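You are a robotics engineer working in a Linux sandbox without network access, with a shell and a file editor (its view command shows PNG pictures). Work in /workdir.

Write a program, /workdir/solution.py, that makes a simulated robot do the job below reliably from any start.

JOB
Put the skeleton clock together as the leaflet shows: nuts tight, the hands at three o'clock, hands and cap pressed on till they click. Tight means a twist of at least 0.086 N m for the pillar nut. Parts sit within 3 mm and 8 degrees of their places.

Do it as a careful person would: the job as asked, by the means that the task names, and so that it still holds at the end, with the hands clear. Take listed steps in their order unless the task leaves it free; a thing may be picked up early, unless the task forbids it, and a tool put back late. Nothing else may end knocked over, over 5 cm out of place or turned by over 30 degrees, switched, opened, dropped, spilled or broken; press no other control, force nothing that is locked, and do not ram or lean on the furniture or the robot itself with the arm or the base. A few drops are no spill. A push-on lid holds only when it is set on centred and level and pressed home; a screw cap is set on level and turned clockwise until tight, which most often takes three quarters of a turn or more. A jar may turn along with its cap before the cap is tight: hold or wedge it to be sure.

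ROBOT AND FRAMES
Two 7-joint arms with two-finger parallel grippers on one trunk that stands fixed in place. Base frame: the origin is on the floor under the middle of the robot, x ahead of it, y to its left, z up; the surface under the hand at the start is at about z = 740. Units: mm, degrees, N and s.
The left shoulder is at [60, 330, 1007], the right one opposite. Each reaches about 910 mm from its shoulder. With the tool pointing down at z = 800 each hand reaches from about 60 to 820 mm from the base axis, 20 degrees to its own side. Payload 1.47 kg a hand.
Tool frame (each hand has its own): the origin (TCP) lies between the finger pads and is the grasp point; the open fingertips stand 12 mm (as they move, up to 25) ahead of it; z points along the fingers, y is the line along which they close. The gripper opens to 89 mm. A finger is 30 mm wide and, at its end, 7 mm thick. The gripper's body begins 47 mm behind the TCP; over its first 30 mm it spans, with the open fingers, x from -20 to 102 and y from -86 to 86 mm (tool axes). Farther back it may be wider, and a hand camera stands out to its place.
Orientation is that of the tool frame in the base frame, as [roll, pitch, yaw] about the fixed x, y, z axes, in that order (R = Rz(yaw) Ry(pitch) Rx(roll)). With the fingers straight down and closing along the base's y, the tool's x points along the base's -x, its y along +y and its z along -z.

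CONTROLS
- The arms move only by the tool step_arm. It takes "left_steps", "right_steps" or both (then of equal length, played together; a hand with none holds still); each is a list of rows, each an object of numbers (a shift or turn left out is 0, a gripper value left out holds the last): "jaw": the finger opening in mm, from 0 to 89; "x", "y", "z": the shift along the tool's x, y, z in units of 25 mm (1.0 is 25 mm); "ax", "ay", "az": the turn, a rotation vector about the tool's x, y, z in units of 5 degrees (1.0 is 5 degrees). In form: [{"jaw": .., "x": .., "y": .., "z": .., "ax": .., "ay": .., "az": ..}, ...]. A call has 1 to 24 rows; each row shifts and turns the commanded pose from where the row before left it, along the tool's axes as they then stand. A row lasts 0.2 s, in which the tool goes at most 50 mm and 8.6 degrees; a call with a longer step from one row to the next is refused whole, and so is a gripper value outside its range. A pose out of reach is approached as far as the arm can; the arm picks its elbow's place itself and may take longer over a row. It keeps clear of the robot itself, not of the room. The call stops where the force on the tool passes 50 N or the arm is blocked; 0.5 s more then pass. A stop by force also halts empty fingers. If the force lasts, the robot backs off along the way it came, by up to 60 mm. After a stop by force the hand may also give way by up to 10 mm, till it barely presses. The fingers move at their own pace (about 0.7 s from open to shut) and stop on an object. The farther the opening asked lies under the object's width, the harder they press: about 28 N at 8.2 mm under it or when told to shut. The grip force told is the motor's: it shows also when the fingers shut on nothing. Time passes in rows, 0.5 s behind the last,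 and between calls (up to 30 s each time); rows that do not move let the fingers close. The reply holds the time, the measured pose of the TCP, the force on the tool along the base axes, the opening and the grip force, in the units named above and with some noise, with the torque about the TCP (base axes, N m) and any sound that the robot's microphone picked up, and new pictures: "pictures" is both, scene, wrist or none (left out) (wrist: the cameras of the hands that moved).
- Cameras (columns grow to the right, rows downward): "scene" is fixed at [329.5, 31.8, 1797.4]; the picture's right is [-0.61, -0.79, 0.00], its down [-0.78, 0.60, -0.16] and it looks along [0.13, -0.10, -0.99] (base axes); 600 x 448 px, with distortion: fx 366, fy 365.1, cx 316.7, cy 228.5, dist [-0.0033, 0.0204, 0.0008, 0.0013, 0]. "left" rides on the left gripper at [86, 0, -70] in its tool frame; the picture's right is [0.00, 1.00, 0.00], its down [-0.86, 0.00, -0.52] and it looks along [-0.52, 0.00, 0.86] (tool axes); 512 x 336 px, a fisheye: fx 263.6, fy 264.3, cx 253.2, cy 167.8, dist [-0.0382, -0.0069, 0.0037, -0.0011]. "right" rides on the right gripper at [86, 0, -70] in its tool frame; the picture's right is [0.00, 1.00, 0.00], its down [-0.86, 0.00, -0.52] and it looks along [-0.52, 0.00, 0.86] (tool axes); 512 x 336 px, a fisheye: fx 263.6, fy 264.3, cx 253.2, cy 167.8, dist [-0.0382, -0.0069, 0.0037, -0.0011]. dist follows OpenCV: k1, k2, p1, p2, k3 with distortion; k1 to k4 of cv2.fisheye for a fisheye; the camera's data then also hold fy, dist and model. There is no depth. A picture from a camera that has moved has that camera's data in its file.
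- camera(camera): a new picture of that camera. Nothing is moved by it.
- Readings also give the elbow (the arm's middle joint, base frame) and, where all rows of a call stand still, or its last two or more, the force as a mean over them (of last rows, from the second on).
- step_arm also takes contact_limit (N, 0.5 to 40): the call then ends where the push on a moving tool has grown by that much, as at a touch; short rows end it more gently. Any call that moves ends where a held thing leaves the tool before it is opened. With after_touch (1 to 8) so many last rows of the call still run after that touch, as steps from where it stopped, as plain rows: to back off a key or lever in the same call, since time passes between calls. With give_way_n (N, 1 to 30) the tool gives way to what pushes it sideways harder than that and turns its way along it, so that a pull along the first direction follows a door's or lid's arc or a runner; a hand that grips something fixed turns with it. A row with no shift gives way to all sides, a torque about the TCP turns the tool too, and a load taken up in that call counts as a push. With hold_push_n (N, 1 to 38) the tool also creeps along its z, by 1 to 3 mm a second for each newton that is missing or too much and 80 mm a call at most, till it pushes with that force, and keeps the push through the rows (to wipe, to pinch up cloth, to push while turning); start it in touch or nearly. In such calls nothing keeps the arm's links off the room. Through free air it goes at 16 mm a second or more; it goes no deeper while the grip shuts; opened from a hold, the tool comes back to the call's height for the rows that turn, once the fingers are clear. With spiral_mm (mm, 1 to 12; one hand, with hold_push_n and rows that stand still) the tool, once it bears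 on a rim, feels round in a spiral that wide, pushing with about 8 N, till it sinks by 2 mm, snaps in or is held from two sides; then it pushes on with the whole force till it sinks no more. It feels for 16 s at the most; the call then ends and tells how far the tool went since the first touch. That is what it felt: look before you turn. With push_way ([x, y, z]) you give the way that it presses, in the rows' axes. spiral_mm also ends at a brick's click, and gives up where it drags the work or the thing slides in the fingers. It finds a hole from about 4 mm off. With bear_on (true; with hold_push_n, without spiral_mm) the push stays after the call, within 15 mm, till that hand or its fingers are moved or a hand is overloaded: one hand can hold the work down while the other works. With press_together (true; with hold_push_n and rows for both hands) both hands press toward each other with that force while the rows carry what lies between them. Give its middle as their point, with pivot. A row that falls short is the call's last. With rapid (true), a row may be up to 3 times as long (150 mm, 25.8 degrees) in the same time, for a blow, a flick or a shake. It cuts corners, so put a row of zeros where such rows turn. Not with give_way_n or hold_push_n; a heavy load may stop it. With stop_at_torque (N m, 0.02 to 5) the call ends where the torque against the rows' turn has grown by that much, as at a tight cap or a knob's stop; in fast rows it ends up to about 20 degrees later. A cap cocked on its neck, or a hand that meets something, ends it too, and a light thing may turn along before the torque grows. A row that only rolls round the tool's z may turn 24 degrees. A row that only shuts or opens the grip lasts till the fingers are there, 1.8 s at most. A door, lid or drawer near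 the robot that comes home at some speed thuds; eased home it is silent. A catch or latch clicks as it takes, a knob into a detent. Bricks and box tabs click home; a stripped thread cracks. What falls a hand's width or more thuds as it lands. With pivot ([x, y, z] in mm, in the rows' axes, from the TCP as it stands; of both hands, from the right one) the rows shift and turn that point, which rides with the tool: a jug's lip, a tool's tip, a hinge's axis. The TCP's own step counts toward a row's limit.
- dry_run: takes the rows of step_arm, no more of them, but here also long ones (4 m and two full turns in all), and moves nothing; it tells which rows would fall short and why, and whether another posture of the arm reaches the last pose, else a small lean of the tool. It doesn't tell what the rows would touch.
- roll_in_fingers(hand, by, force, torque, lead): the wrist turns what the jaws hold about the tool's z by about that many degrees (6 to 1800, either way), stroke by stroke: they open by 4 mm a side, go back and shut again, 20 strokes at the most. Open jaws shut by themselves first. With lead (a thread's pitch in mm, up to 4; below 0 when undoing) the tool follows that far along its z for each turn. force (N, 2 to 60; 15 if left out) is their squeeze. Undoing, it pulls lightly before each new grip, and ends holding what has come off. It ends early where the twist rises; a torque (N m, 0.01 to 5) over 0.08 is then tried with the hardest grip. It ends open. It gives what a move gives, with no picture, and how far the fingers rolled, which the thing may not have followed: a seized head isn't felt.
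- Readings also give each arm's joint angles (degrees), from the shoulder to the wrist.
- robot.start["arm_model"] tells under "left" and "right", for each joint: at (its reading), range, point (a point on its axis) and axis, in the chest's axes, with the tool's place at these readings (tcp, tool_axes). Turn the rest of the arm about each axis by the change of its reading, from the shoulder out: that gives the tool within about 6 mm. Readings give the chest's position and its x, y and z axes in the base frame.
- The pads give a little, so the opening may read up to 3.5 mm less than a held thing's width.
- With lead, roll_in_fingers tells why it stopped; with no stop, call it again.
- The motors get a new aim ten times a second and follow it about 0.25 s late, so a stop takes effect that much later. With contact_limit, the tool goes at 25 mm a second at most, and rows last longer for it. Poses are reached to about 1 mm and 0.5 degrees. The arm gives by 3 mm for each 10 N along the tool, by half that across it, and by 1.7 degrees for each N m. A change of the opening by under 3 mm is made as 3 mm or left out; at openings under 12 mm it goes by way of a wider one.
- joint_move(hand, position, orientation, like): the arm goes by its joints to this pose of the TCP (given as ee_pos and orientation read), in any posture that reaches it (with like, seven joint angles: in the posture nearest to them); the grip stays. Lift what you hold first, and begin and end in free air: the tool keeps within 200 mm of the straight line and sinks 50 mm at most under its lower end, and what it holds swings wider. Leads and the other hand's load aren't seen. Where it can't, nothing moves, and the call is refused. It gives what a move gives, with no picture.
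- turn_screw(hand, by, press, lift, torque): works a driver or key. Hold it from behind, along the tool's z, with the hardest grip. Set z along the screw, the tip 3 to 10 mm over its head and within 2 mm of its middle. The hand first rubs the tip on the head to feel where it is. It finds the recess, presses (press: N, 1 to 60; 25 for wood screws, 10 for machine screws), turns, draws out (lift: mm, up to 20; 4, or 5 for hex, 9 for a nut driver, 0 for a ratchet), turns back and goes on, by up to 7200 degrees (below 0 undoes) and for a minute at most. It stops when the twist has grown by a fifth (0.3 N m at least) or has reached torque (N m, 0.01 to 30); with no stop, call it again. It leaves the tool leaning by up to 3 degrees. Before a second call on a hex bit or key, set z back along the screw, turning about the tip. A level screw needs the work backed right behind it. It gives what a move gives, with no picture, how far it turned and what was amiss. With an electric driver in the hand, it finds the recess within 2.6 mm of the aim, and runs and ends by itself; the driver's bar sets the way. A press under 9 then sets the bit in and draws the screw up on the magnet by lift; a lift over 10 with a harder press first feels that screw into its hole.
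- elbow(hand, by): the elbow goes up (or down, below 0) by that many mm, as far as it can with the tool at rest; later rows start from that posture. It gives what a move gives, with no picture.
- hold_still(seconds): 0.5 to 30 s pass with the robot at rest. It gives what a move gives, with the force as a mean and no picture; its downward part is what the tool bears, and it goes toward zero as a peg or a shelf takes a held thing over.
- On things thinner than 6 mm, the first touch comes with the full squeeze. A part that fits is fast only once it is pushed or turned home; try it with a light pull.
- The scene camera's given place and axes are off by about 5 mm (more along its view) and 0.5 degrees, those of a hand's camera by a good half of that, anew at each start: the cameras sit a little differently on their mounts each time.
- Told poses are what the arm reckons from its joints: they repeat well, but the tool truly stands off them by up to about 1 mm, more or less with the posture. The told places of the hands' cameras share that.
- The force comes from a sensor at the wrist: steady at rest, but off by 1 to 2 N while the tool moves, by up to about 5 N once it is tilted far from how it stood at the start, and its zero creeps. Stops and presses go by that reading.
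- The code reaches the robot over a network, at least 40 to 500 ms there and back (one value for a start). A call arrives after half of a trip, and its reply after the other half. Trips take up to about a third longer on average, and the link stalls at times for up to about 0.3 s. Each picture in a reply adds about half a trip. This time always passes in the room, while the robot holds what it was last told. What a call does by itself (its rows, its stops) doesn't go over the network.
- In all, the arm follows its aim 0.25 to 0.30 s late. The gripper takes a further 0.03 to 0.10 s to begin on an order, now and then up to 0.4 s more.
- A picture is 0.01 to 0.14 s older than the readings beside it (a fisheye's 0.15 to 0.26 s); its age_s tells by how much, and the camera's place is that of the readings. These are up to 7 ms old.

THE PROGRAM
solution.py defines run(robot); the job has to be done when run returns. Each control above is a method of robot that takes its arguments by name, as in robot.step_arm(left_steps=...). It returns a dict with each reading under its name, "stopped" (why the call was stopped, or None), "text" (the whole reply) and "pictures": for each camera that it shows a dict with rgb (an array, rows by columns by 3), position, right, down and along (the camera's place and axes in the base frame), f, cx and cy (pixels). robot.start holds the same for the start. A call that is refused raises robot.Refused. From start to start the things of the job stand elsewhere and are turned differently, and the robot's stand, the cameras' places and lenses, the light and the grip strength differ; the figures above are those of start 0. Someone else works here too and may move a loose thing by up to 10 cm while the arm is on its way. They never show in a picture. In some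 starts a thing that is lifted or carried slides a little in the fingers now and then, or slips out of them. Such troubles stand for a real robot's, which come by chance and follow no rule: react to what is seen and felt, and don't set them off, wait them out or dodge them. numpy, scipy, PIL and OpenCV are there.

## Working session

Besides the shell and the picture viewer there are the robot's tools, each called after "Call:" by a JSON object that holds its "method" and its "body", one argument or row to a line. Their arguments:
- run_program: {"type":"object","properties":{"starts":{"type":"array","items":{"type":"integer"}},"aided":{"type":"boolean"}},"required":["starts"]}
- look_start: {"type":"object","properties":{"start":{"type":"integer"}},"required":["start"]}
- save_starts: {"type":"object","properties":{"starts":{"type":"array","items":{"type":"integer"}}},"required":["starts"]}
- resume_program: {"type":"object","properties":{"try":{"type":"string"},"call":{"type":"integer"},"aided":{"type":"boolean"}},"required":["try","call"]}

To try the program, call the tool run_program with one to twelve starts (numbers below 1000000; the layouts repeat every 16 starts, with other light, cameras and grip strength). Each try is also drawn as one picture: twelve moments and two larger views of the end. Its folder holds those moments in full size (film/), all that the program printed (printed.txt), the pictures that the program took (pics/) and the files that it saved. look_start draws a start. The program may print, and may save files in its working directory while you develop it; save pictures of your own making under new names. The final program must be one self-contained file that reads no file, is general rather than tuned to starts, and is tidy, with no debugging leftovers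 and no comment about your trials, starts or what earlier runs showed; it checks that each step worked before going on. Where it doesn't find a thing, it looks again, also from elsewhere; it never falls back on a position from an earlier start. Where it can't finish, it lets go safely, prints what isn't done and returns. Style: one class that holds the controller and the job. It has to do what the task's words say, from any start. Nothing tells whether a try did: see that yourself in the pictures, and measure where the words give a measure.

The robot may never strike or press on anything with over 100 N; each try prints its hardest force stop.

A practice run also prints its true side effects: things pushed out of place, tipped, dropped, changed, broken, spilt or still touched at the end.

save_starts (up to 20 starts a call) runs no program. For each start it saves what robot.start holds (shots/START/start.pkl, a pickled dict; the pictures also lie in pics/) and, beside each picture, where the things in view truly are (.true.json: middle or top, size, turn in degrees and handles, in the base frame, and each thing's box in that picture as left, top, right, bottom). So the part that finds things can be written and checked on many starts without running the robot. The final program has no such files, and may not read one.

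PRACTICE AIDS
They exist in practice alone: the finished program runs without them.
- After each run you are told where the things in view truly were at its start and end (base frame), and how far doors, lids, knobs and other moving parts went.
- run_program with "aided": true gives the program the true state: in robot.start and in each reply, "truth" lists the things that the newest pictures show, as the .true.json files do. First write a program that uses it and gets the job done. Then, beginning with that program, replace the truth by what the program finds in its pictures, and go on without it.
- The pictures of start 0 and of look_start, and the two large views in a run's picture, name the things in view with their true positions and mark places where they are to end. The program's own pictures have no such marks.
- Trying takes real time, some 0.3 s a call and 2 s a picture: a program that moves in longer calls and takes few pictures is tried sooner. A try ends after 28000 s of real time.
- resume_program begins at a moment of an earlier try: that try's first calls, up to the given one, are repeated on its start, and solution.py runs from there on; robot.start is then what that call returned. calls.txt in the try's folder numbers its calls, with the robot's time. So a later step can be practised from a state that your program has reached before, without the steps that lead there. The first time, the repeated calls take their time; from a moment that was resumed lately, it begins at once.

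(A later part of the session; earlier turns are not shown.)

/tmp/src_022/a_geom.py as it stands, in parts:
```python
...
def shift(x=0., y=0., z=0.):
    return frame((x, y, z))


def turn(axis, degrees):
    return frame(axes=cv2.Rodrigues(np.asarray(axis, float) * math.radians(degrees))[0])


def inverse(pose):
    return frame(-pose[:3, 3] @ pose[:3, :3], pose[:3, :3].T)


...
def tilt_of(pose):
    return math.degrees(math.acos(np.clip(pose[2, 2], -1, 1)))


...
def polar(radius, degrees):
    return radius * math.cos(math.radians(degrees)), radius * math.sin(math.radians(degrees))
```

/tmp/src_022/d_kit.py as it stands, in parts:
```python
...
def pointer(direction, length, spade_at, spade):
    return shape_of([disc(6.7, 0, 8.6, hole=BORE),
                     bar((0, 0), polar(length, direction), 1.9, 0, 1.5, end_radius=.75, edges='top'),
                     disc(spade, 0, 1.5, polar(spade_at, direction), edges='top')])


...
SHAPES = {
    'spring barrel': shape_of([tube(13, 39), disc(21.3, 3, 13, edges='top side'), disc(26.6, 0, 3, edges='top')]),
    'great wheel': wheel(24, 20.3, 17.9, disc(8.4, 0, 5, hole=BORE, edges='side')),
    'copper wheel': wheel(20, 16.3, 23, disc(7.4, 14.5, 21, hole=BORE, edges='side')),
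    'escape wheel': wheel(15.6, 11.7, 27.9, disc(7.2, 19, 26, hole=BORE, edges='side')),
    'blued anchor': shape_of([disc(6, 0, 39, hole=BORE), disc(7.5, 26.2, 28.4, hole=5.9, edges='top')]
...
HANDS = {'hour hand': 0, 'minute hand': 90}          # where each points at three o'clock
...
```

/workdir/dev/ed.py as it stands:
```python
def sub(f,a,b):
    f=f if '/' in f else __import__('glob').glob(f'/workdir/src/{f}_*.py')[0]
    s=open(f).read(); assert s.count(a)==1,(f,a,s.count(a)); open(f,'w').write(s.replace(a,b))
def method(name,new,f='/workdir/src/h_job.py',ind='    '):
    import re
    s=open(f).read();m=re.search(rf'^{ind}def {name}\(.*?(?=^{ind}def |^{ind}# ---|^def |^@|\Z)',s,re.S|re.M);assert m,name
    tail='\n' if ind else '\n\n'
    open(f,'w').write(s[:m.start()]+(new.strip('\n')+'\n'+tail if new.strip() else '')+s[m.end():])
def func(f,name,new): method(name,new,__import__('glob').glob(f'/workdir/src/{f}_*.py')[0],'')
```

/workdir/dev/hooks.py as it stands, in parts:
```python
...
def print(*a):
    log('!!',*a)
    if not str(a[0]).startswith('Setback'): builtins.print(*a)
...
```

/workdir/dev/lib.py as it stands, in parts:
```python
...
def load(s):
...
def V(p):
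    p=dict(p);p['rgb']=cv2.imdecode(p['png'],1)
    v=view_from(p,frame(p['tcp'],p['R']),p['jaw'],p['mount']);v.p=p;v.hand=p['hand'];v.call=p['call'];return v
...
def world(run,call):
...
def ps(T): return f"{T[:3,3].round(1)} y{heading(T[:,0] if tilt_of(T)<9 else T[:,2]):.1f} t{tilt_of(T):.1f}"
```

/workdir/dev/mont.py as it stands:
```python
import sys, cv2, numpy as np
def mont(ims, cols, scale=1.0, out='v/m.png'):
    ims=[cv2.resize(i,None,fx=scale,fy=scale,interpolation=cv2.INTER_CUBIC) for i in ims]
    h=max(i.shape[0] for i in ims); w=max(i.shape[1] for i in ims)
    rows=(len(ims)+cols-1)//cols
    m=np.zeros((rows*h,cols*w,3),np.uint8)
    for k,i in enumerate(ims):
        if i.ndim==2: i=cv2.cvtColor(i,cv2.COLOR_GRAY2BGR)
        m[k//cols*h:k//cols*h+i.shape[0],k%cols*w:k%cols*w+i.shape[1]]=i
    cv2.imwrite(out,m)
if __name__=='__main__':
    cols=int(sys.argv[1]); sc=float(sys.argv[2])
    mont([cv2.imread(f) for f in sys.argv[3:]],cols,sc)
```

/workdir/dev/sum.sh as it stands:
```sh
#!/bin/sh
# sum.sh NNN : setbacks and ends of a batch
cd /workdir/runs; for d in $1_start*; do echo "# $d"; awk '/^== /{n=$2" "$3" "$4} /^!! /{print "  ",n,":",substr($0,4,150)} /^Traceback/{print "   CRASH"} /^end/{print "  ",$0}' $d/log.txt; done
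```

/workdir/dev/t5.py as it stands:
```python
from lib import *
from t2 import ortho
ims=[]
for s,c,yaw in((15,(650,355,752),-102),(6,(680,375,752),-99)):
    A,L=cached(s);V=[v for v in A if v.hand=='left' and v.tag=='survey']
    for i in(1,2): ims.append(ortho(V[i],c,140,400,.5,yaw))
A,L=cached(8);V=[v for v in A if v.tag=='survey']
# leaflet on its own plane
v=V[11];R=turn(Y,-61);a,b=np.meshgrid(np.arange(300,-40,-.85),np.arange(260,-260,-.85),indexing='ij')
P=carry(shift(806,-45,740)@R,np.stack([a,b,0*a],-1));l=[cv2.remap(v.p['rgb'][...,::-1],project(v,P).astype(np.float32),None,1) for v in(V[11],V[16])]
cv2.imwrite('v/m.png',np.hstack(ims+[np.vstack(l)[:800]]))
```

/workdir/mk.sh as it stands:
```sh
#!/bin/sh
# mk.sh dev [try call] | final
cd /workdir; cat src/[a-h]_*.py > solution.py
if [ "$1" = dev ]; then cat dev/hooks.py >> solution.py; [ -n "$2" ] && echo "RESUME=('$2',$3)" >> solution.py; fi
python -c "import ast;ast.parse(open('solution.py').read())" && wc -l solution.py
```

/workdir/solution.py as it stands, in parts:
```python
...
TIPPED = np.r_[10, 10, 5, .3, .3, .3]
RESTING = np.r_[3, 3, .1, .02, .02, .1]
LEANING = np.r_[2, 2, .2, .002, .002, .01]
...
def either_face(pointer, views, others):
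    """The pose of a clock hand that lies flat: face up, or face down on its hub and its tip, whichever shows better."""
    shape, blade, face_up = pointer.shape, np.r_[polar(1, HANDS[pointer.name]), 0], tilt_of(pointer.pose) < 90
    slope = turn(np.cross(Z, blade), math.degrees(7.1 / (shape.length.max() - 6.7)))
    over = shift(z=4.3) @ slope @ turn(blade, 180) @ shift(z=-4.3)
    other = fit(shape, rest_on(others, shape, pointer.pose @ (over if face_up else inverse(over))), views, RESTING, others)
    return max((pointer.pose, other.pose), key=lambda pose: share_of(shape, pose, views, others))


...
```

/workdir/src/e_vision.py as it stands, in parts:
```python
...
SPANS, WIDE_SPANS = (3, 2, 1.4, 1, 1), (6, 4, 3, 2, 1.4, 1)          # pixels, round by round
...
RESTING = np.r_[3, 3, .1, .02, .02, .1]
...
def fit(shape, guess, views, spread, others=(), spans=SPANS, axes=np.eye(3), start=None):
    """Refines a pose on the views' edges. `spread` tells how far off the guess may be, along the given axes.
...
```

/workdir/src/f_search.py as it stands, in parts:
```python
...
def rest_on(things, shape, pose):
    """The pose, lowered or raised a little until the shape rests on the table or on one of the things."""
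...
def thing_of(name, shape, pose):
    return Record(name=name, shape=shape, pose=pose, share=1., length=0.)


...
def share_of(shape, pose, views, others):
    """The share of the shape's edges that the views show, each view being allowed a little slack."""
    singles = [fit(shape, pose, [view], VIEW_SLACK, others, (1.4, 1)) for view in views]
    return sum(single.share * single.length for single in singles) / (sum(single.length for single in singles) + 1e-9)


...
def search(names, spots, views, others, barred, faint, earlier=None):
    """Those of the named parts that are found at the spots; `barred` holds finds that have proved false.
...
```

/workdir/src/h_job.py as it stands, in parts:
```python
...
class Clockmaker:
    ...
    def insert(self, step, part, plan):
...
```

```bash
cd /workdir; export OMP_NUM_THREADS=1; cat > /tmp/t6.py <<'E'
import sys,os; os.chdir('/workdir/dev'); sys.path.insert(0,'.')
from lib import *
exec(open('/workdir/src/h_job.py').read())
import re
def variant(spread,rest,spans=SPANS,refit=False):
    def ef(pointer, views, others):
        shape, blade, face_up = pointer.shape, np.r_[polar(1, HANDS[pointer.name]), 0], tilt_of(pointer.pose) < 90
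        slope = turn(np.cross(Z, blade), math.degrees(7.1 / (shape.length.max() - 6.7)))
        over = shift(z=8.6) @ slope @ turn(blade, 180) if not rest else shift(z=4.3) @ slope @ turn(blade, 180) @ shift(z=-4.3)
        g=pointer.pose @ (over if face_up else inverse(over))
        if rest: g=rest_on(others, shape, g)
        other = fit(shape, g, views, spread, others,spans)
        a,b=[share_of(shape, pose, views, others) for pose in (pointer.pose, other.pose)]
        return (pointer.pose if a>=b else other.pose),a,b
    return ef
C=[c for c in pickle.load(open('/tmp/cases.pkl','rb')) if c['name'] in HANDS and 'None' not in c['res']]
D=[]
for c in C:
    name=c['name'];m=re.search(r'\[([^\]]*)\] y(\S+) t(\S+)',c['res'])
    if float(m[3])>9: continue
    w=world(c['run'],c['c0']);views=[V(p) for p in c['P']];others=[p for p in w.things if p.name!=name]
    D.append((c,name,shift(*map(float,m[1].split()))@turn(Z,float(m[2])),views,others))
for label,ef in dict(cur=variant(RESTING,True),z3=variant(np.r_[3,3,.3,.02,.02,.1],True),orig=variant(np.r_[3,3,.3,.02,.02,.1],False),wide=variant(np.r_[3,3,.3,.02,.02,.1],True,WIDE_SPANS),short=variant(np.r_[3,3,.3,.02,.02,.1],True,(2,1.4,1,1))).items():
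    mar=[]
    for c,name,pose,views,others in D:
        p=thing_of(name,SHAPES[name],pose)
        q,a,b=ef(p,views,others);p.pose=q;q2,a2,b2=ef(p,views,others)
        if c['t']['tilt']>90: print(label,c['run'],c['c'],round(a,3),round(b,3),'|',round(a2,3),round(b2,3),ps(q),ps(q2))
        else: mar.append(a-b)
    print(label,'min margins',np.sort(mar)[:4].round(3).tolist())
E
python /tmp/t6.py
```

```text
cur 022_start38 728 0.499 0.635 | 0.635 0.497 [562.8 -32.3 749.6] y106.1 t167.4 [562.8 -32.3 749.6] y106.1 t167.4
cur 022_start38 741 0.465 0.635 | 0.635 0.461 [561.7 -31.7 749.6] y104.3 t168.9 [561.7 -31.7 749.6] y104.3 t168.9
cur 022_start38 754 0.545 0.636 | 0.636 0.495 [562.4 -32.  749.6] y104.4 t167.8 [562.4 -32.  749.6] y104.4 t167.8
cur 022_start38 772 0.522 0.519 | 0.522 0.519 [479.4  90.5 739.9] y-104.5 t0.0 [479.4  90.5 739.9] y-104.5 t0.0
cur 022_start38 785 0.533 0.652 | 0.652 0.522 [478.4  89.9 749.6] y76.0 t168.1 [478.4  89.9 749.6] y76.0 t168.1
cur 022_start38 803 0.512 0.635 | 0.635 0.492 [389.7  87.3 749.6] y134.1 t168.7 [389.7  87.3 749.6] y134.1 t168.7
cur 022_start38 814 0.517 0.63 | 0.63 0.52 [389.4  87.1 749.6] y130.9 t169.1 [389.4  87.1 749.6] y130.9 t169.1
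cur 022_start38 827 0.564 0.645 | 0.645 0.535 [390.1  87.  749.6] y132.7 t168.0 [390.1  87.  749.6] y132.7 t168.0
cur 022_start38 840 0.522 0.603 | 0.603 0.512 [389.3  87.  749.6] y129.9 t168.7 [389.3  87.  749.6] y129.9 t168.7
cur 022_start38 851 0.498 0.568 | 0.568 0.484 [389.1  86.8 749.6] y127.8 t168.8 [389.1  86.8 749.6] y127.8 t168.8
cur 022_start38 869 0.498 0.605 | 0.605 0.486 [435.2 159.5 749.6] y131.7 t168.3 [435.2 159.5 749.6] y131.7 t168.3
cur min margins [0.07, 0.097, 0.12, 0.126]
z3 022_start38 728 0.499 0.681 | 0.681 0.504 [562.5 -32.4 748.7] y107.6 t168.2 [562.5 -32.4 748.7] y107.6 t168.2
z3 022_start38 741 0.465 0.652 | 0.652 0.458 [561.6 -31.7 749.1] y103.4 t169.0 [561.6 -31.7 749.1] y103.4 t169.0
z3 022_start38 754 0.545 0.69 | 0.69 0.526 [562.3 -32.1 748.8] y104.7 t168.5 [562.3 -32.1 748.8] y104.7 t168.5
z3 022_start38 772 0.522 0.665 | 0.665 0.53 [479.6  89.8 748.6] y79.9 t168.8 [479.6  89.8 748.6] y79.9 t168.8
z3 022_start38 785 0.533 0.666 | 0.666 0.523 [478.3  90.  749.1] y76.5 t168.4 [478.3  90.  749.1] y76.5 t168.4
z3 022_start38 803 0.512 0.658 | 0.658 0.51 [389.6  87.4 749. ] y134.9 t169.1 [389.6  87.4 749. ] y134.9 t169.1
z3 022_start38 814 0.517 0.654 | 0.654 0.519 [389.3  87.1 749.1] y130.4 t169.1 [389.3  87.1 749.1] y130.4 t169.1
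z3 022_start38 827 0.564 0.688 | 0.688 0.564 [390.   86.9 748.8] y134.3 t168.5 [390.   86.9 748.8] y134.3 t168.5
z3 022_start38 840 0.522 0.642 | 0.642 0.518 [389.2  87.1 748.9] y129.5 t169.1 [389.2  87.1 748.9] y129.5 t169.1
z3 022_start38 851 0.498 0.612 | 0.612 0.494 [389.1  86.9 749. ] y128.1 t169.1 [389.1  86.9 749. ] y128.1 t169.1
z3 022_start38 869 0.498 0.636 | 0.636 0.491 [435.1 159.5 749.1] y131.1 t168.6 [435.1 159.5 749.1] y131.1 t168.6
z3 min margins [0.066, 0.097, 0.115, 0.12]
orig 022_start38 728 0.499 0.716 | 0.716 0.572 [562.2 -32.5 747.8] y108.5 t168.8 [562.2 -32.5 747.8] y108.5 t168.8
orig 022_start38 741 0.465 0.678 | 0.678 0.465 [561.5 -31.6 748.3] y103.1 t169.3 [561.5 -31.6 748.3] y103.1 t169.3
orig 022_start38 754 0.545 0.724 | 0.724 0.579 [562.  -32.3 747.6] y106.3 t169.0 [562.  -32.3 747.6] y106.3 t169.0
orig 022_start38 772 0.522 0.707 | 0.707 0.541 [479.5  89.7 747.8] y81.4 t169.1 [479.5  89.7 747.8] y81.4 t169.1
orig 022_start38 785 0.533 0.674 | 0.674 0.54 [478.1  90.1 748.2] y78.1 t169.0 [478.1  90.1 748.2] y78.1 t169.0
orig 022_start38 803 0.512 0.682 | 0.682 0.528 [389.5  87.4 748.2] y135.9 t169.6 [389.5  87.4 748.2] y135.9 t169.6
orig 022_start38 814 0.517 0.672 | 0.672 0.515 [389.2  87.1 748.2] y129.8 t169.7 [389.2  87.1 748.2] y129.8 t169.7
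orig 022_start38 827 0.564 0.715 | 0.715 0.603 [389.8  86.8 747.8] y134.6 t169.2 [389.8  86.8 747.8] y134.6 t169.2
orig 022_start38 840 0.522 0.667 | 0.667 0.528 [389.   87.1 748.2] y129.8 t169.4 [389.   87.1 748.2] y129.8 t169.4
orig 022_start38 851 0.498 0.657 | 0.657 0.505 [389.   87.  748.1] y130.1 t169.5 [389.   87.  748.1] y130.1 t169.5
orig 022_start38 869 0.498 0.648 | 0.648 0.499 [435.  159.6 748.2] y132.5 t169.2 [435.  159.6 748.2] y132.5 t169.2
orig min margins [0.063, 0.09, 0.112, 0.115]
wide 022_start38 728 0.499 0.684 | 0.684 0.502 [562.5 -32.4 748.7] y107.7 t168.1 [562.5 -32.4 748.7] y107.7 t168.1
wide 022_start38 741 0.465 0.655 | 0.655 0.456 [561.7 -31.6 749.1] y103.6 t169.0 [561.7 -31.6 749.1] y103.6 t169.0
wide 022_start38 754 0.545 0.693 | 0.693 0.525 [562.3 -32.1 748.8] y105.2 t168.4 [562.3 -32.1 748.8] y105.2 t168.4
wide 022_start38 772 0.522 0.667 | 0.667 0.529 [479.6  89.8 748.6] y79.9 t168.7 [479.6  89.8 748.6] y79.9 t168.7
wide 022_start38 785 0.533 0.666 | 0.666 0.52 [478.3  90.  749.1] y76.4 t168.4 [478.3  90.  749.1] y76.4 t168.4
wide 022_start38 803 0.512 0.66 | 0.66 0.507 [389.6  87.4 749. ] y134.9 t169.1 [389.6  87.4 749. ] y134.9 t169.1
wide 022_start38 814 0.517 0.653 | 0.653 0.518 [389.3  87.1 749.1] y130.2 t169.2 [389.3  87.1 749.1] y130.2 t169.2
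wide 022_start38 827 0.564 0.689 | 0.689 0.56 [390.   86.9 748.8] y134.3 t168.5 [390.   86.9 748.8] y134.3 t168.5
wide 022_start38 840 0.522 0.643 | 0.643 0.517 [389.2  87.1 748.9] y129.5 t169.1 [389.2  87.1 748.9] y129.5 t169.1
wide 022_start38 851 0.498 0.623 | 0.623 0.486 [389.1  86.8 749. ] y127.9 t168.8 [389.1  86.8 749. ] y127.9 t168.8
wide 022_start38 869 0.498 0.637 | 0.637 0.493 [435.1 159.5 749. ] y131.4 t168.6 [435.1 159.5 749. ] y131.4 t168.6
wide min margins [0.066, 0.083, 0.096, 0.112]
short 022_start38 728 0.499 0.673 | 0.673 0.506 [562.5 -32.4 748.7] y107.0 t168.4 [562.5 -32.4 748.7] y107.0 t168.4
short 022_start38 741 0.465 0.654 | 0.654 0.466 [561.6 -31.7 749.1] y103.5 t169.2 [561.6 -31.7 749.1] y103.5 t169.2
short 022_start38 754 0.545 0.643 | 0.643 0.535 [562.4 -32.  748.8] y104.1 t168.9 [562.4 -32.  748.8] y104.1 t168.9
short 022_start38 772 0.522 0.663 | 0.663 0.53 [479.6  89.8 748.6] y79.8 t168.9 [479.6  89.8 748.6] y79.8 t168.9
short 022_start38 785 0.533 0.666 | 0.666 0.523 [478.3  90.  749.1] y76.3 t168.5 [478.3  90.  749.1] y76.3 t168.5
short 022_start38 803 0.512 0.659 | 0.659 0.51 [389.6  87.4 749. ] y134.9 t169.1 [389.6  87.4 749. ] y134.9 t169.1
short 022_start38 814 0.517 0.654 | 0.654 0.52 [389.3  87.1 749.1] y130.0 t169.2 [389.3  87.1 749.1] y130.0 t169.2
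short 022_start38 827 0.564 0.686 | 0.686 0.567 [390.   86.9 748.8] y134.1 t168.8 [390.   86.9 748.8] y134.1 t168.8
short 022_start38 840 0.522 0.641 | 0.641 0.519 [389.2  87.1 748.9] y129.4 t169.1 [389.2  87.1 748.9] y129.4 t169.1
short 022_start38 851 0.498 0.6 | 0.6 0.492 [389.1  86.8 749.1] y127.5 t169.2 [389.1  86.8 749.1] y127.5 t169.2
short 022_start38 869 0.498 0.635 | 0.635 0.495 [435.1 159.5 749.1] y131.1 t168.7 [435.1 159.5 749.1] y131.1 t168.7
short min margins [0.069, 0.098, 0.103, 0.112]
```

```bash
cd /workdir; export OMP_NUM_THREADS=1; python - <<'E'
import sys; sys.path.insert(0,'dev')
from ed import *
sub('f',"""    over = shift(z=4.3) @ slope @ turn(blade, 180) @ shift(z=-4.3)
    other = fit(shape, rest_on(others, shape, pointer.pose @ (over if face_up else inverse(over))), views, RESTING, others)
""","""    over = shift(z=8.6) @ slope @ turn(blade, 180)
    other = fit(shape, pointer.pose @ (over if face_up else inverse(over)), views, RESTING, others)
""")
sub('e',"RESTING = np.r_[3, 3, .1, .02, .02, .1]","RESTING = np.r_[3, 3, .2, .02, .02, .1]")
E
grep -n RESTING src/*.py; python /tmp/t5.py 2>&1 | tail -32; ./mk.sh dev; cat dev/x7.py >> solution.py; grep -h '"clock back"' -A4 shots/6/pics/000_scene.true.json shots/10/pics/000_scene.true.json | head -20
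```

```text
src/e_vision.py:10:RESTING = np.r_[3, 3, .2, .02, .02, .1]
src/f_search.py:235:        pose = fit(shape, shift(z=sunk - .8) @ pose, views, RESTING, others, (2, 1.4, 1)).pose
src/f_search.py:249:    other = fit(shape, pointer.pose @ (over if face_up else inverse(over)), views, RESTING, others)
[ WARN:0@0.461] global loadsave.cpp:1063 imwrite_ Unsupported depth image for selected encoder is fallbacked to CV_8U.
left [ 512.7    65.   1075.57] 159.74789296715238 39.21505086785089
right [ 512.7     5.   1075.57] 128.06611212528446 -45.890272172774075
right [ 512.7   110.   1075.57] 24.504730295376447 -53.570323022632806
left [ 512.7    20.   1075.57] 152.84893924312672 43.66901484589883
...............................................................
...............................................................
............................#####..............................
#####...............#####################...............#######
###########..........###################..........#############
#############........###################........###############
##############......#####################......################
#################...######################..###################
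###############################################################
###############################################################
###############################################################
###############################################################
###############################################################
###############################################################
###############################################################
###############################################################
###############################################################
###############################################################
#####################....................######################
###########........................................############
bad 0
[479.5  89.7 748.2] y80.5 t168.9 [-0.25 -0.95 -0.19]
27.61420976480787 0.3817768096923828 [483.8 104.5 768.3] y-105.4 t119.1 (17.560000000000002, -48, np.float64(49.611509788043094)) closing line in part [0. 1. 0.] 13.4
[-24.    0.   41.6] y180.0 t60.0 blade [-0.5  -0.   -0.87] 0.0
2011 solution.py
{"time_s": 0.0, "things": [{"name": "clock back", "centre": [667.0, 146.0, 797.0], "size": [185.0, 185.0, 115.0], "yaw": 91.0, "tilt": 0, "foot_top_z": [740.0, 855.0], "box": [220, 190, 304, 272]}, {"name": "spring barrel", "centre": [768.0, -263.0, 760.0], "size": [54.0, 54.0, 39.0], "yaw": 136.0, "tilt": 0, "foot_top_z": [740.0, 779.0], "box": [328, 77, 350, 97]}, {"name": "great wheel", "centre": [834.0, 210.0, 759.0], "size": [49.0, 49.0, 39.0], "yaw": -134.0, "tilt": 0, "foot_top_z": [740.0, 779.0], "box": [178, 196, 199, 216]}, {"name": "copper wheel", "centre": [517.0, -143.0, 759.0], "size": [41.0, 41.0, 39.0], "yaw": -17.0, "tilt": 0, "foot_top_z": [740.0, 779.0], "box": [383, 168, 395, 183]}, {"name": "escape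 wheel", "centre": [693.0, -130.0, 767.0], "size": [32.0, 32.0, 39.0], "yaw": -84.0, "tilt": 0, "foot_top_z": [748.0, 787.0], "box": [323, 128, 336, 142]}, {"name": "blued anchor", "centre": [564.0, -120.0, 747.0], "size": [21.0, 33.0, 39.0], "yaw": -170.0, "tilt": 73, "foot_top_z": [731.0, 764.0], "box": [361, 167, 377, 182]}, {"name": "front plate", "centre": [772.0, 446.0, 755.0], "size": [133.0, 118.0, 17.0], "yaw": -16.0, "tilt": 7, "foot_top_z": [739.0, 772.0], "box": [111, 265, 170, 321]}, {"name": "small wheel", "centre": [866.0, 74.0, 747.0], "size": [32.0, 32.0, 14.0], "yaw": 99.0, "tilt": 0, "foot_top_z": [740.0, 754.0], "box": [213, 153, 226, 165]}, {"name": "hour wheel", "centre": [471.0, 50.0, 752.0], "size": [39.0, 39.0, 25.0], "yaw": -57.0, "tilt": 0, "foot_top_z": [740.0, 765.0], "box": [347, 243, 364, 259]}, {"name": "enamel dial", "centre": [586.0, 390.0, 756.0], "size": [170.0, 170.0, 8.0], "yaw": -99.0, "tilt": 0, "foot_top_z": [752.0, 760.0], "box": [173, 297, 255, 380]}, {"name": "pillar nut", "centre": [704.0, 21.0, 753.0], "size": [20.0, 20.0, 11.0], "yaw": -1.0, "tilt": 0, "foot_top_z": [748.0, 759.0], "box": [280, 176, 290, 185]}, {"name": "pillar nut", "centre": [674.0, -76.0, 753.0], "size": [20.0, 20.0, 11.0], "yaw": -33.0, "tilt": 0, "foot_top_z": [748.0, 759.0], "box": [317, 154, 325, 163]}, {"name": "pillar nut", "centre": [676.0, -198.0, 746.0], "size": [20.0, 20.0, 11.0], "yaw": -26.0, "tilt": 0, "foot_top_z": [740.0, 751.0], "box": [347, 120, 356, 130]}, {"name": "hour hand", "centre": [575.0, -47.0, 746.0], "size": [55.0, 13.0, 9.0], "yaw": -86.0, "tilt": 90, "foot_top_z": [738.0, 753.0], "box": [338, 184, 351, 203]}, {"name": "minute hand", "centre": [804.0, 104.0, 744.0], "size": [13.0, 81.0, 9.0], "yaw": -3.0, "tilt": 0, "foot_top_z":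 [740.0, 749.0], "box": [218, 169, 243, 195]}, {"name": "centre cap", "centre": [446.0, -58.0, 747.0], "size": [14.0, 14.0, 13.0], "yaw": -49.0, "tilt": 0, "foot_top_z": [740.0, 753.0], "box": [391, 219, 396, 226]}]}
--
{"time_s": 0.0, "things": [{"name": "clock back", "centre": [622.0, 158.0, 797.0], "size": [185.0, 185.0, 115.0], "yaw": -87.0, "tilt": 0, "foot_top_z": [740.0, 855.0], "box": [212, 175, 307, 267]}, {"name": "spring barrel", "centre": [712.0, -225.0, 760.0], "size": [54.0, 54.0, 39.0], "yaw": 87.0, "tilt": 0, "foot_top_z": [740.0, 779.0], "box": [304, 62, 327, 84]}, {"name": "great wheel", "centre": [767.0, 156.0, 759.0], "size": [49.0, 49.0, 39.0], "yaw": 80.0, "tilt": 0, "foot_top_z": [740.0, 779.0], "box": [191, 177, 214, 198]}, {"name": "copper wheel", "centre": [543.0, -29.0, 767.0], "size": [41.0, 41.0, 39.0], "yaw": -106.0, "tilt": 0, "foot_top_z": [748.0, 787.0], "box": [327, 157, 346, 174]}, {"name": "escape wheel", "centre": [750.0, -159.0, 759.0], "size": [32.0, 32.0, 39.0], "yaw": 95.0, "tilt": 0, "foot_top_z": [740.0, 779.0], "box": [279, 75, 294, 90]}, {"name": "blued anchor", "centre": [812.0, -197.0, 759.0], "size": [21.0, 33.0, 39.0], "yaw": -78.0, "tilt": 0, "foot_top_z": [740.0, 779.0], "box": [268, 52, 280, 68]}, {"name": "front plate", "centre": [720.0, 418.0, 760.0], "size": [133.0, 118.0, 17.0], "yaw": -80.0, "tilt": 0, "foot_top_z": [752.0, 769.0], "box": [119, 279, 185, 343]}, {"name": "small wheel", "centre": [539.0, -89.0, 755.0], "size": [32.0, 32.0, 14.0], "yaw": -63.0, "tilt": 0, "foot_top_z": [748.0, 761.0], "box": [344, 143, 358, 157]}, {"name": "hour wheel", "centre": [693.0, -64.0, 760.0], "size": [39.0, 39.0, 25.0], "yaw": 97.0, "tilt": 0, "foot_top_z": [748.0, 773.0], "box": [278, 119, 295, 135]}, {"name": "enamel dial",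 "centre": [561.0, 391.0, 756.0], "size": [170.0, 170.0, 8.0], "yaw": -80.0, "tilt": 0, "foot_top_z": [752.0, 760.0], "box": [175, 289, 263, 377]}, {"name": "pillar nut", "centre": [610.0, 37.0, 750.0], "size": [20.0, 20.0, 11.0], "yaw": 1.0, "tilt": 90, "foot_top_z": [736.0, 763.0], "box": [289, 174, 299, 185]}, {"name": "pillar nut", "centre": [606.0, -25.0, 753.0], "size": [20.0, 20.0, 11.0], "yaw": -7.0, "tilt": 0, "foot_top_z": [748.0, 759.0], "box": [306, 152, 315, 163]}, {"name": "pillar nut", "centre": [490.0, -116.0, 746.0], "size": [20.0, 20.0, 11.0], "yaw": 168.0, "tilt": 0, "foot_top_z": [740.0, 751.0], "box": [372, 146, 381, 157]}, {"name": "hour hand", "centre": [471.0, 43.0, 744.0], "size": [55.0, 13.0, 9.0], "yaw": -15.0, "tilt": 0, "foot_top_z": [740.0, 749.0]}, {"name": "minute hand", "centre": [787.0, 133.0, 744.0], "size": [13.0, 81.0, 9.0], "yaw": -3.0, "tilt": 0, "foot_top_z": [740.0, 749.0], "box": [193, 162, 215, 190]}, {"name": "centre cap", "centre": [565.0, -151.0, 747.0], "size": [14.0, 14.0, 13.0], "yaw": -5.0, "tilt": 90, "foot_top_z": [739.0, 755.0], "box": [351, 121, 357, 129]}]}
```

Call:
{"method": "run_program", "body": {
  "starts": [38,42,33,35],
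  "aided": true
}}

```text
start 38: the program ran to its end; ended at 3688 s after 1798 calls; force stops 2, the hardest at 72 N; side effects: ck hour hand on the floor; picture: runs/023_start38/film.png
truly, at the start (base frame, mm): clock back middle [667.0, 146.0, 797.0], turned 91.0 degrees; spring barrel middle [768.0, -263.0, 760.0], turned 136.0 degrees; great wheel middle [834.0, 210.0, 759.0], turned -134.0 degrees; copper wheel middle [517.0, -143.0, 759.0], turned -17.0 degrees; escape wheel middle [693.0, -130.0, 767.0], turned -84.0 degrees; blued anchor middle [564.0, -120.0, 747.0], turned -170.0 degrees; front plate middle [772.0, 446.0, 755.0], turned -16.0 degrees; small wheel middle [866.0, 74.0, 747.0], turned 99.0 degrees; hour wheel middle [471.0, 50.0, 752.0], turned -57.0 degrees; enamel dial middle [586.0, 390.0, 756.0], turned -99.0 degrees; pillar nut middle [704.0, 21.0, 753.0], turned -1.0 degrees; pillar nut middle [674.0, -76.0, 753.0], turned -33.0 degrees; pillar nut middle [676.0, -198.0, 746.0], turned -26.0 degrees; hour hand middle [575.0, -47.0, 746.0], turned -86.0 degrees; minute hand middle [804.0, 104.0, 744.0], turned -3.0 degrees; centre cap middle [446.0, -58.0, 747.0], turned -49.0 degrees
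truly, at the end (base frame, mm): clock back middle [667.0, 146.0, 797.0], turned 91.0 degrees; spring barrel middle [768.0, -263.0, 760.0], turned 136.0 degrees; great wheel middle [834.0, 210.0, 759.0], turned -134.0 degrees; copper wheel middle [517.0, -143.0, 759.0], turned -17.0 degrees; escape wheel middle [399.0, 321.0, 759.0], turned 177.0 degrees; blued anchor middle [473.0, 268.0, 759.0], turned -31.0 degrees; front plate middle [772.0, 446.0, 755.0], turned -16.0 degrees; small wheel middle [376.0, -77.0, 747.0], turned 164.0 degrees; hour wheel middle [472.0, 52.0, 752.0], turned -60.0 degrees; enamel dial middle [586.0, 390.0, 756.0], turned -99.0 degrees; pillar nut middle [704.0, 21.0, 753.0], turned -1.0 degrees; pillar nut middle [572.0, 92.0, 750.0], turned 61.0 degrees; pillar nut middle [522.0, -30.0, 746.0], turned -10.0 degrees; centre cap middle [398.0, 119.0, 747.0], turned -29.0 degrees; dial rest middle [653.0, 379.0, 746.0], turned -99.0 degrees
[c1798 t3688 cpu594] setbacks 19

start 42: the program ran to its end; ended at 1862 s after 963 calls; force stops 0; side effects: none; picture: runs/023_start42/film.png
truly, at the start (base frame, mm): clock back middle [622.0, 158.0, 797.0], turned -87.0 degrees; spring barrel middle [713.0, -224.0, 760.0], turned 87.0 degrees; great wheel middle [767.0, 156.0, 759.0], turned 80.0 degrees; copper wheel middle [543.0, -29.0, 767.0], turned -106.0 degrees; escape wheel middle [750.0, -159.0, 759.0], turned 95.0 degrees; blued anchor middle [812.0, -196.0, 759.0], turned -78.0 degrees; front plate middle [720.0, 419.0, 760.0], turned -80.0 degrees; small wheel middle [539.0, -89.0, 755.0], turned -63.0 degrees; hour wheel middle [693.0, -64.0, 760.0], turned 97.0 degrees; enamel dial middle [561.0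, 392.0, 756.0], turned -80.0 degrees; pillar nut middle [610.0, 38.0, 750.0], turned 1.0 degrees; pillar nut middle [606.0, -25.0, 753.0], turned -7.0 degrees; pillar nut middle [490.0, -116.0, 746.0], turned 168.0 degrees; hour hand middle [471.0, 43.0, 744.0], turned -15.0 degrees; minute hand middle [787.0, 133.0, 744.0], turned -3.0 degrees; centre cap middle [565.0, -151.0, 747.0], turned -5.0 degrees
truly, at the end (base frame, mm): clock back middle [622.0, 158.0, 797.0], turned -87.0 degrees; spring barrel middle [419.0, -102.0, 760.0], turned 125.0 degrees; great wheel middle [763.0, 157.0, 759.0], turned 80.0 degrees; copper wheel middle [543.0, -29.0, 767.0], turned -106.0 degrees; escape wheel middle [750.0, -159.0, 759.0], turned 95.0 degrees; blued anchor middle [812.0, -196.0, 759.0], turned -78.0 degrees; front plate middle [697.0, 367.0, 757.0], turned -125.0 degrees; small wheel middle [539.0, -89.0, 755.0], turned -63.0 degrees; hour wheel middle [399.0, 74.0, 752.0], turned 40.0 degrees; enamel dial middle [509.0, 384.0, 756.0], turned -36.0 degrees; pillar nut middle [610.0, 38.0, 750.0], turned 1.0 degrees; pillar nut middle [606.0, -25.0, 753.0], turned -7.0 degrees; pillar nut middle [364.0, 101.0, 746.0], turned 138.0 degrees; hour hand middle [422.0, 198.0, 744.0], turned 31.0 degrees; centre cap middle [443.0, 14.0, 747.0], turned -83.0 degrees; dial rest middle [617.0, 412.0, 746.0], turned -81.0 degrees
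[c963 t1862 cpu228] setbacks 4

start 33: the program ran to its end; ended at 2557 s after 1030 calls; force stops 0; side effects: none; picture: runs/023_start33/film.png
truly, at the start (base frame, mm): clock back middle [590.0, 50.0, 797.0], turned -90.0 degrees; spring barrel middle [557.0, -333.0, 760.0], turned -16.0 degrees; great wheel middle [671.0, -301.0, 759.0], turned 73.0 degrees; copper wheel middle [868.0, -262.0, 759.0], turned 135.0 degrees; escape wheel middle [615.0, -180.0, 767.0], turned -113.0 degrees; blued anchor middle [751.0, -55.0, 759.0], turned 112.0 degrees; front plate middle [655.0, 304.0, 760.0], turned -83.0 degrees; small wheel middle [361.0, 67.0, 747.0], turned -90.0 degrees; hour wheel middle [417.0, -194.0, 752.0], turned -152.0 degrees; enamel dial middle [495.0, 284.0, 756.0], turned -83.0 degrees; pillar nut middle [603.0, -65.0, 749.0], turned 86.0 degrees; pillar nut middle [550.0, -126.0, 753.0], turned 157.0 degrees; pillar nut middle [566.0, -182.0, 753.0], turned 103.0 degrees; hour hand middle [433.0, 1.0, 744.0], turned -87.0 degrees; minute hand middle [742.0, -13.0, 744.0], turned 92.0 degrees; centre cap middle [520.0, -190.0, 754.0], turned 155.0 degrees
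truly, at the end (base frame, mm): clock back middle [590.0, 50.0, 797.0], turned -90.0 degrees; spring barrel middle [554.0, 51.0, 779.0], turned 15.0 degrees; great wheel middle [590.0, 51.0, 778.0], turned 87.0 degrees; copper wheel middle [602.0, 19.0, 778.0], turned -101.0 degrees; escape wheel middle [627.0, 33.0, 778.0], turned -138.0 degrees; blued anchor middle [336.0, -105.0, 748.0], turned -53.0 degrees; front plate middle [655.0, 304.0, 760.0], turned -83.0 degrees; small wheel middle [361.0, 67.0, 747.0], turned -90.0 degrees; hour wheel middle [417.0, -194.0, 752.0], turned -152.0 degrees; enamel dial middle [495.0, 284.0, 756.0], turned -83.0 degrees; pillar nut middle [603.0, -65.0, 749.0], turned 86.0 degrees; pillar nut middle [550.0, -126.0, 753.0], turned 157.0 degrees; pillar nut middle [566.0, -182.0, 753.0], turned 103.0 degrees; hour hand middle [328.0, -173.0, 744.0], turned 95.0 degrees; minute hand middle [866.0, -454.0, 744.0], turned -174.0 degrees; centre cap middle [520.0, -190.0, 755.0], turned 155.0 degrees
[c1030 t2556 cpu382] setbacks 4

start 35: the program ran to its end; ended at 1421 s after 670 calls; force stops 0; side effects: none; picture: runs/023_start35/film.png
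truly, at the start (base frame, mm): clock back middle [618.0, 48.0, 797.0], turned -92.0 degrees; spring barrel middle [419.0, 19.0, 760.0], turned 114.0 degrees; great wheel middle [412.0, -207.0, 759.0], turned 133.0 degrees; copper wheel middle [800.0, -322.0, 759.0], turned 33.0 degrees; escape wheel middle [661.0, -130.0, 767.0], turned -122.0 degrees; blued anchor middle [642.0, -343.0, 759.0], turned 13.0 degrees; front plate middle [752.0, 281.0, 760.0], turned -91.0 degrees; small wheel middle [591.0, -219.0, 755.0], turned 77.0 degrees; hour wheel middle [770.0, -106.0, 760.0], turned 76.0 degrees; enamel dial middle [590.0, 284.0, 756.0], turned -91.0 degrees; pillar nut middle [713.0, -116.0, 753.0], turned 45.0 degrees; pillar nut middle [588.0, -147.0, 753.0], turned -103.0 degrees; pillar nut middle [678.0, -231.0, 753.0], turned 39.0 degrees; hour hand middle [553.0, -92.0, 752.0], turned -117.0 degrees; minute hand middle [789.0, -5.0, 744.0], turned -110.0 degrees; centre cap middle [493.0, -211.0, 747.0], turned 121.0 degrees
truly, at the end (base frame, mm): clock back middle [618.0, 48.0, 797.0], turned -92.0 degrees; spring barrel middle [582.0, 49.0, 779.0], turned 101.0 degrees; great wheel middle [618.0, 48.0, 778.0], turned 5.0 degrees; copper wheel middle [629.0, 17.0, 778.0], turned 134.0 degrees; escape wheel middle [654.0, 30.0, 778.0], turned -69.0 degrees; blued anchor middle [657.0, 55.0, 778.0], turned -90.0 degrees; front plate middle [752.0, 281.0, 760.0], turned -91.0 degrees; small wheel middle [591.0, -219.0, 755.0], turned 77.0 degrees; hour wheel middle [770.0, -106.0, 760.0], turned 76.0 degrees; enamel dial middle [590.0, 284.0, 756.0], turned -91.0 degrees; pillar nut middle [713.0, -116.0, 753.0], turned 45.0 degrees; pillar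 nut middle [588.0, -147.0, 753.0], turned -103.0 degrees; pillar nut middle [678.0, -231.0, 753.0], turned 39.0 degrees; hour hand middle [405.0, 18.0, 744.0], turned -128.0 degrees; minute hand middle [346.0, 186.0, 744.0], turned -178.0 degrees; centre cap middle [493.0, -211.0, 747.0], turned 121.0 degrees
[c670 t1421 cpu141] setbacks 3
```

```bash
cd /workdir; dev/sum.sh 023; grep -h "DROP\|changes\|traced" runs/023_start38/log.txt | cut -c1-260
```

```text
# 023_start33
   spring barrel [c76 : RESULT fitted spring barrel None 91
   great wheel [c156 : RESULT fitted great wheel clock 200
   copper wheel [c209 : RESULT fitted copper wheel None 116
   escape wheel [c285 : RESULT fitted escape wheel clock 185
   blued anchor [c334 : Setback: the fingers did not get hold of the blued anchor
   blued anchor [c469 : Setback: the arm fell short of its goal
   blued anchor [c567 : RESULT GAVE UP blued anchor clock  [c586 t1483 cpu217] [{'name': 'blued anchor', 'centre': [336.0, -105.0, 748.0], 'size': [21.0, 33.0, 39.0], 'yaw': 
   hour hand [c605 : RESULT stood hour hand table 254 [0]
   minute hand [c710 : Setback: there is no way to grip the minute hand
   minute hand [c729 : Setback: the minute hand has moved
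   minute hand [c729 : RESULT GAVE UP minute hand table  [c1028 t2552 cpu382] [{'name': 'minute hand', 'centre': [866.0, -454.0, 744.0], 'size': [13.0, 81.0, 9.0], 'yaw': -1
   end [c1030 t2556 cpu382]
# 023_start35
   spring barrel [c75 : RESULT fitted spring barrel None 76
   great wheel [c122 : RESULT fitted great wheel clock 121
   copper wheel [c185 : RESULT fitted copper wheel None 97
   escape wheel [c286 : Setback: the escape wheel slipped out of the fingers
   escape wheel [c330 : RESULT fitted escape wheel clock 307
   blued anchor [c431 : Setback: the blued anchor slipped out of the fingers
   blued anchor [c477 : RESULT fitted blued anchor clock 344
   hour hand [c530 : Setback: stopped in row 11 (left hand): the arm was blocked; the commanded pose is now the measured one
   hour hand [c574 : RESULT stood hour hand table 149 [0]
   minute hand [c656 : RESULT stood minute hand table 188 [0]
   end [c670 t1421 cpu141]
# 023_start38
   hour hand [c90 : Setback: there is no way to grip the hour hand
   hour hand [c124 : Setback: the fingers did not get hold of the hour hand
   hour hand [c206 : Setback: the fingers did not get hold of the hour hand
   hour hand [c221 : Setback: the arm fell short of its goal
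   hour hand [c237 : Setback: the arm fell short of its goal
   hour hand [c238 : RESULT GAVE UP hour hand table  [c417 t846 cpu160] [{'name': 'hour hand', 'centre': [545.0, 90.0, 746.0], 'size': [55.0, 13.0, 9.0], 'yaw': -126.0, 't
   minute hand [c437 : Setback: stopped in row 19 (left hand): the force on the tool passed its limit at 50 N (the readings are from after the stop); the commanded pose is n
   minute hand [c445 : Setback: stopped in row 11 (left hand): the force on the tool passed its limit at 72 N (the readings are from after the stop); the commanded pose is n
   minute hand [c473 : Setback: there is no way to grip the minute hand
   minute hand [c473 : RESULT GAVE UP minute hand table  [c768 t1579 cpu311] [{'name': 'minute hand', 'centre': [202.0, 97.0, 49.0], 'size': [13.0, 81.0, 9.0], 'yaw': 25.0, 
   hour hand [c771 : Setback: the fingers did not get hold of the hour hand
   hour hand [c807 : Setback: the fingers did not get hold of the hour hand
   hour hand [c820 : Setback: there is no way to grip the hour hand
   hour hand [c902 : Setback: the arm fell short of its goal
   hour hand [c912 : Setback: the arm fell short of its goal
   hour hand [c913 : Setback: there is no way to grip the hour hand
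   hour hand [c913 : RESULT GAVE UP hour hand table  [c1044 t2138 cpu372] [{'name': 'hour hand', 'centre': [446.0, 185.0, 744.0], 'size': [55.0, 13.0, 9.0], 'yaw': -28.0, 
   pillar nut [c1114 : RESULT stood pillar nut table 158 [0, 90, 0]
   centre cap [c1141 : RESULT stood centre cap table 56 [0]
   small wheel [c1170 : Setback: the arm fell short of its goal
   small wheel [c1178 : Setback: the arm fell short of its goal
   small wheel [c1179 : RESULT stood small wheel table 211 [0]
   escape wheel [c1327 : RESULT stood escape wheel table 158 [0]
   blued anchor [c1352 : Setback: the blued anchor slipped out of the fingers
   blued anchor [c1429 : RESULT stood blued anchor table 223 [0]
   minute hand [c1453 : Setback: the fingers did not get hold of the minute hand
   minute hand [c1585 : Setback: the fingers did not get hold of the minute hand
   minute hand [c1602 : RESULT GAVE UP minute hand table  [c1794 t3676 cpu594] [{'name': 'minute hand', 'centre': [211.0, 105.0, 48.0], 'size': [13.0, 81.0, 9.0], 'yaw': 26.0
   end [c1798 t3688 cpu594]
# 023_start42
   minute hand [c93 : Setback: the minute hand has moved
   minute hand [c184 : Setback: the fingers did not get hold of the minute hand
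   minute hand [c283 : Setback: the fingers did not get hold of the minute hand
   minute hand [c419 : Setback: there is no way to grip the minute hand
   minute hand [c427 : RESULT GAVE UP minute hand table  [c458 t876 cpu130] [{'name': 'minute hand', 'centre': [166.0, 69.0, 50.0], 'size': [13.0, 81.0, 9.0], 'yaw': -130.0,
   hour hand [c476 : RESULT stood hour hand table 182 [0]
   centre cap [c601 : RESULT stood centre cap table 115 [0]
   pillar nut [c627 : RESULT stood pillar nut table 63 [90, 0, 0]
   hour wheel [c660 : RESULT stood hour wheel table 72 [0]
   spring barrel [c695 : RESULT stood spring barrel table 205 [0]
   front plate [c806 : RESULT stood front plate table 141 [8]
   enamel dial [c880 : RESULT stood enamel dial table 46 [0]
   hour hand [c953 : RESULT stood hour hand table 156 [0]
   end [c963 t1862 cpu228]
  DROP hour hand table [464.6 145.4 893.7] y13.2 t124.9
  changes c75/c93 [([944.0, -353.0], 0.356), ([880.0, -131.0], 0.354), ([864.0, -53.0], 0.347), ([548.0, 103.0], 0.338), ([872.0, -99.0], 0.331), ([848.0, 123.0], 0.321)]
  traced ['hour hand [556.1 108.5 740.1] y-130.8 t0.0 s0.35 (err [-2.  3. -2.] y-126.0 t90)'] [c118 t254 cpu63] [([545.0, 90.0, 746.0], 90)]
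  changes c75/c127 [([552.0, 107.0], 0.416), ([574.0, -23.0], 0.306), ([948.0, -361.0], 0.12), ([870.0, -81.0], 0.096), ([864.0, -37.0], 0.088), ([854.0, 41.0], 0.082)]
  traced [] [c153 t329 cpu70] [([545.0, 90.0, 746.0], 90)]
  changes c75/c224 [([873.0, 323.0], 0.504), ([959.0, 631.0], 0.483), ([865.0, 275.0], 0.443), ([551.0, 107.0], 0.421), ([881.0, 361.0], 0.415), ([897.0, 425.0], 0.383)]
  changes c75/c243 [([551.0, 105.0], 0.441), ([865.0, 291.0], 0.326), ([575.0, -23.0], 0.317), ([913.0, 497.0], 0.303), ([857.0, 243.0], 0.301), ([881.0, 377.0], 0.299)]
  traced [] [c270 t573 cpu105] [([545.0, 90.0, 746.0], 90)]
  DROP minute hand table [451.2 160.2 891.3] y103.3 t124.6
  changes c420/c442 [([855.0, 218.0], 0.397), ([959.0, 632.0], 0.394), ([865.0, 284.0], 0.367), ([873.0, 330.0], 0.351), ([937.0, 560.0], 0.316), ([881.0, 368.0], 0.311)]
  changes c420/c452 [([801.0, 74.0], 0.277), ([873.0, 318.0], 0.233), ([879.0, 352.0], 0.214), ([865.0, 258.0], 0.206), ([961.0, 632.0], 0.185), ([855.0, 178.0], 0.164)]
  changes c420/c480 [([801.0, 74.0], 0.284), ([873.0, 328.0], 0.161), ([849.0, 224.0], 0.142), ([657.0, 224.0], 0.136), ([865.0, 258.0], 0.128), ([855.0, 40.0], 0.122)]
  traced [] [c509 t1038 cpu169] [([184.0, 95.0, 50.0], 90)]
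  changes c771/c825 [([458.0, 179.0], 0.625), ([854.0, 43.0], 0.374), ([854.0, 185.0], 0.373), ([872.0, -85.0], 0.326), ([948.0, -361.0], 0.319), ([552.0, 107.0], 0.313)]
  traced [] [c850 t1757 cpu323] [([446.0, 185.0, 744.0], 0)]
  changes c771/c905 [([457.0, 179.0], 0.626), ([553.0, 107.0], 0.312), ([961.0, 631.0], 0.194), ([927.0, 527.0], 0.159), ([935.0, 551.0], 0.156), ([945.0, 577.0], 0.154)]
  changes c771/c918 [([457.0, 179.0], 0.616), ([857.0, 29.0], 0.406), ([873.0, -93.0], 0.391), ([871.0, 321.0], 0.374), ([865.0, -45.0], 0.364), ([865.0, 275.0], 0.357)]
  traced [] [c946 t1952 cpu341] [([446.0, 185.0, 744.0], 0)]
  DROP pillar nut table [398.4  -4.5 881.5] y35.7 t150.4
  changes c1047/c1067 [([848.0, 133.0], 0.846), ([864.0, 299.0], 0.833), ([856.0, 243.0], 0.802), ([872.0, 345.0], 0.725), ([574.0, 93.0], 0.69), ([848.0, 57.0], 0.631)]
  traced ['pillar nut [ 677.5 -198.6  739.4] y-1.1 t0.0 s0.85 (err [ 2. -1. -1.] y-26.0 t0)', 'pillar nut [705.1  21.4 747.3] y0.2 t0.1 s0.79 (err [ 1.  0. -0.] y-1.0 t0)', 'pillar nut [886.4 341.5 750.9] y-0.6 t62.4 s0.31 (err [187. 320.   0.] y-1.0 t0)'] [c1
  NO DROP
  DROP small wheel table [396.9 -52.5 868.9] y-121.0 t145.8
  changes c1150/c1175 [([958.0, 631.0], 0.418), ([872.0, 331.0], 0.346), ([936.0, 559.0], 0.313), ([944.0, 585.0], 0.297), ([880.0, 369.0], 0.287), ([864.0, 283.0], 0.287)]
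  changes c1150/c1184 [([944.0, -351.0], 0.262), ([870.0, -91.0], 0.258), ([848.0, 77.0], 0.256), ([878.0, -131.0], 0.241), ([934.0, -321.0], 0.227), ([912.0, -253.0], 0.215)]
  traced [] [c1208 t2476 cpu391] [([376.0, -77.0, 747.0], 0)]
  DROP escape wheel table [447.9 -29.4 871.1] y-60.0 t150.4
  changes c1260/c1282 [([702.0, -144.0], 1.652), ([536.0, 32.0], 0.68), ([950.0, -360.0], 0.344), ([872.0, -84.0], 0.33), ([920.0, -258.0], 0.325), ([936.0, -306.0], 0.298)]
  traced ['escape wheel [534.8   5.8 767.2] y84.0 t123.0 s0.34 (err [-0.  0. -0.] y13.0 t132)'] [c1288 t2625 cpu410] [([537.0, 22.0, 757.0], 132)]
  DROP blued anchor table [497.9 269.  861.9] y-78.9 t125.8
  changes c1336/c1357 [([576.0, -118.0], 0.756), ([514.0, 214.0], 0.661), ([952.0, -360.0], 0.416), ([904.0, -202.0], 0.408), ([880.0, -114.0], 0.398), ([872.0, -82.0], 0.387)]
  traced ['blued anchor [510.6 239.7 747. ] y-67.4 t93.0 s0.31 (err [ 0.  1. -0.] y-160.0 t90)'] [c1363 t2788 cpu426] [([516.0, 220.0, 749.0], 90)]
  changes c1336/c1382 [([576.0, -118.0], 0.746), ([544.0, 198.0], 0.611), ([848.0, 250.0], 0.333), ([856.0, 318.0], 0.324), ([936.0, 632.0], 0.294), ([864.0, 364.0], 0.29)]
  traced ['blued anchor [534.1 222.  748.9] y-85.6 t95.5 s0.34 (err [-0.  1.  1.] y12.0 t90)'] [c1388 t2842 cpu433] [([539.0, 202.0, 748.0], 90)]
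  DROP minute hand table [364.4 420.3 879.8] y142.7 t126.8
  changes c1438/c1456 [([934.0, 632.0], 0.493), ([846.0, 244.0], 0.372), ([872.0, 410.0], 0.359), ([864.0, 372.0], 0.347), ([856.0, 326.0], 0.345), ([896.0, 506.0], 0.319)]
  traced [] [c1480 t3035 cpu454] [([211.0, 105.0, 48.0], 90)]
  changes c1438/c1605 [([936.0, 631.0], 0.516), ([846.0, 127.0], 0.475), ([864.0, 353.0], 0.467), ([856.0, 309.0], 0.462), ([880.0, 433.0], 0.423), ([872.0, 401.0], 0.379)]
  traced [] [c1630 t3339 cpu517] [([211.0, 105.0, 48.0], 90)]
  changes c1438/c1717 [([905.0, -203.0], 0.386), ([953.0, -361.0], 0.365), ([865.0, -45.0], 0.351), ([873.0, -83.0], 0.341), ([929.0, -281.0], 0.332), ([889.0, -147.0], 0.329)]
  traced [] [c1745 t3584 cpu570] [([211.0, 105.0, 48.0], 90)]
```

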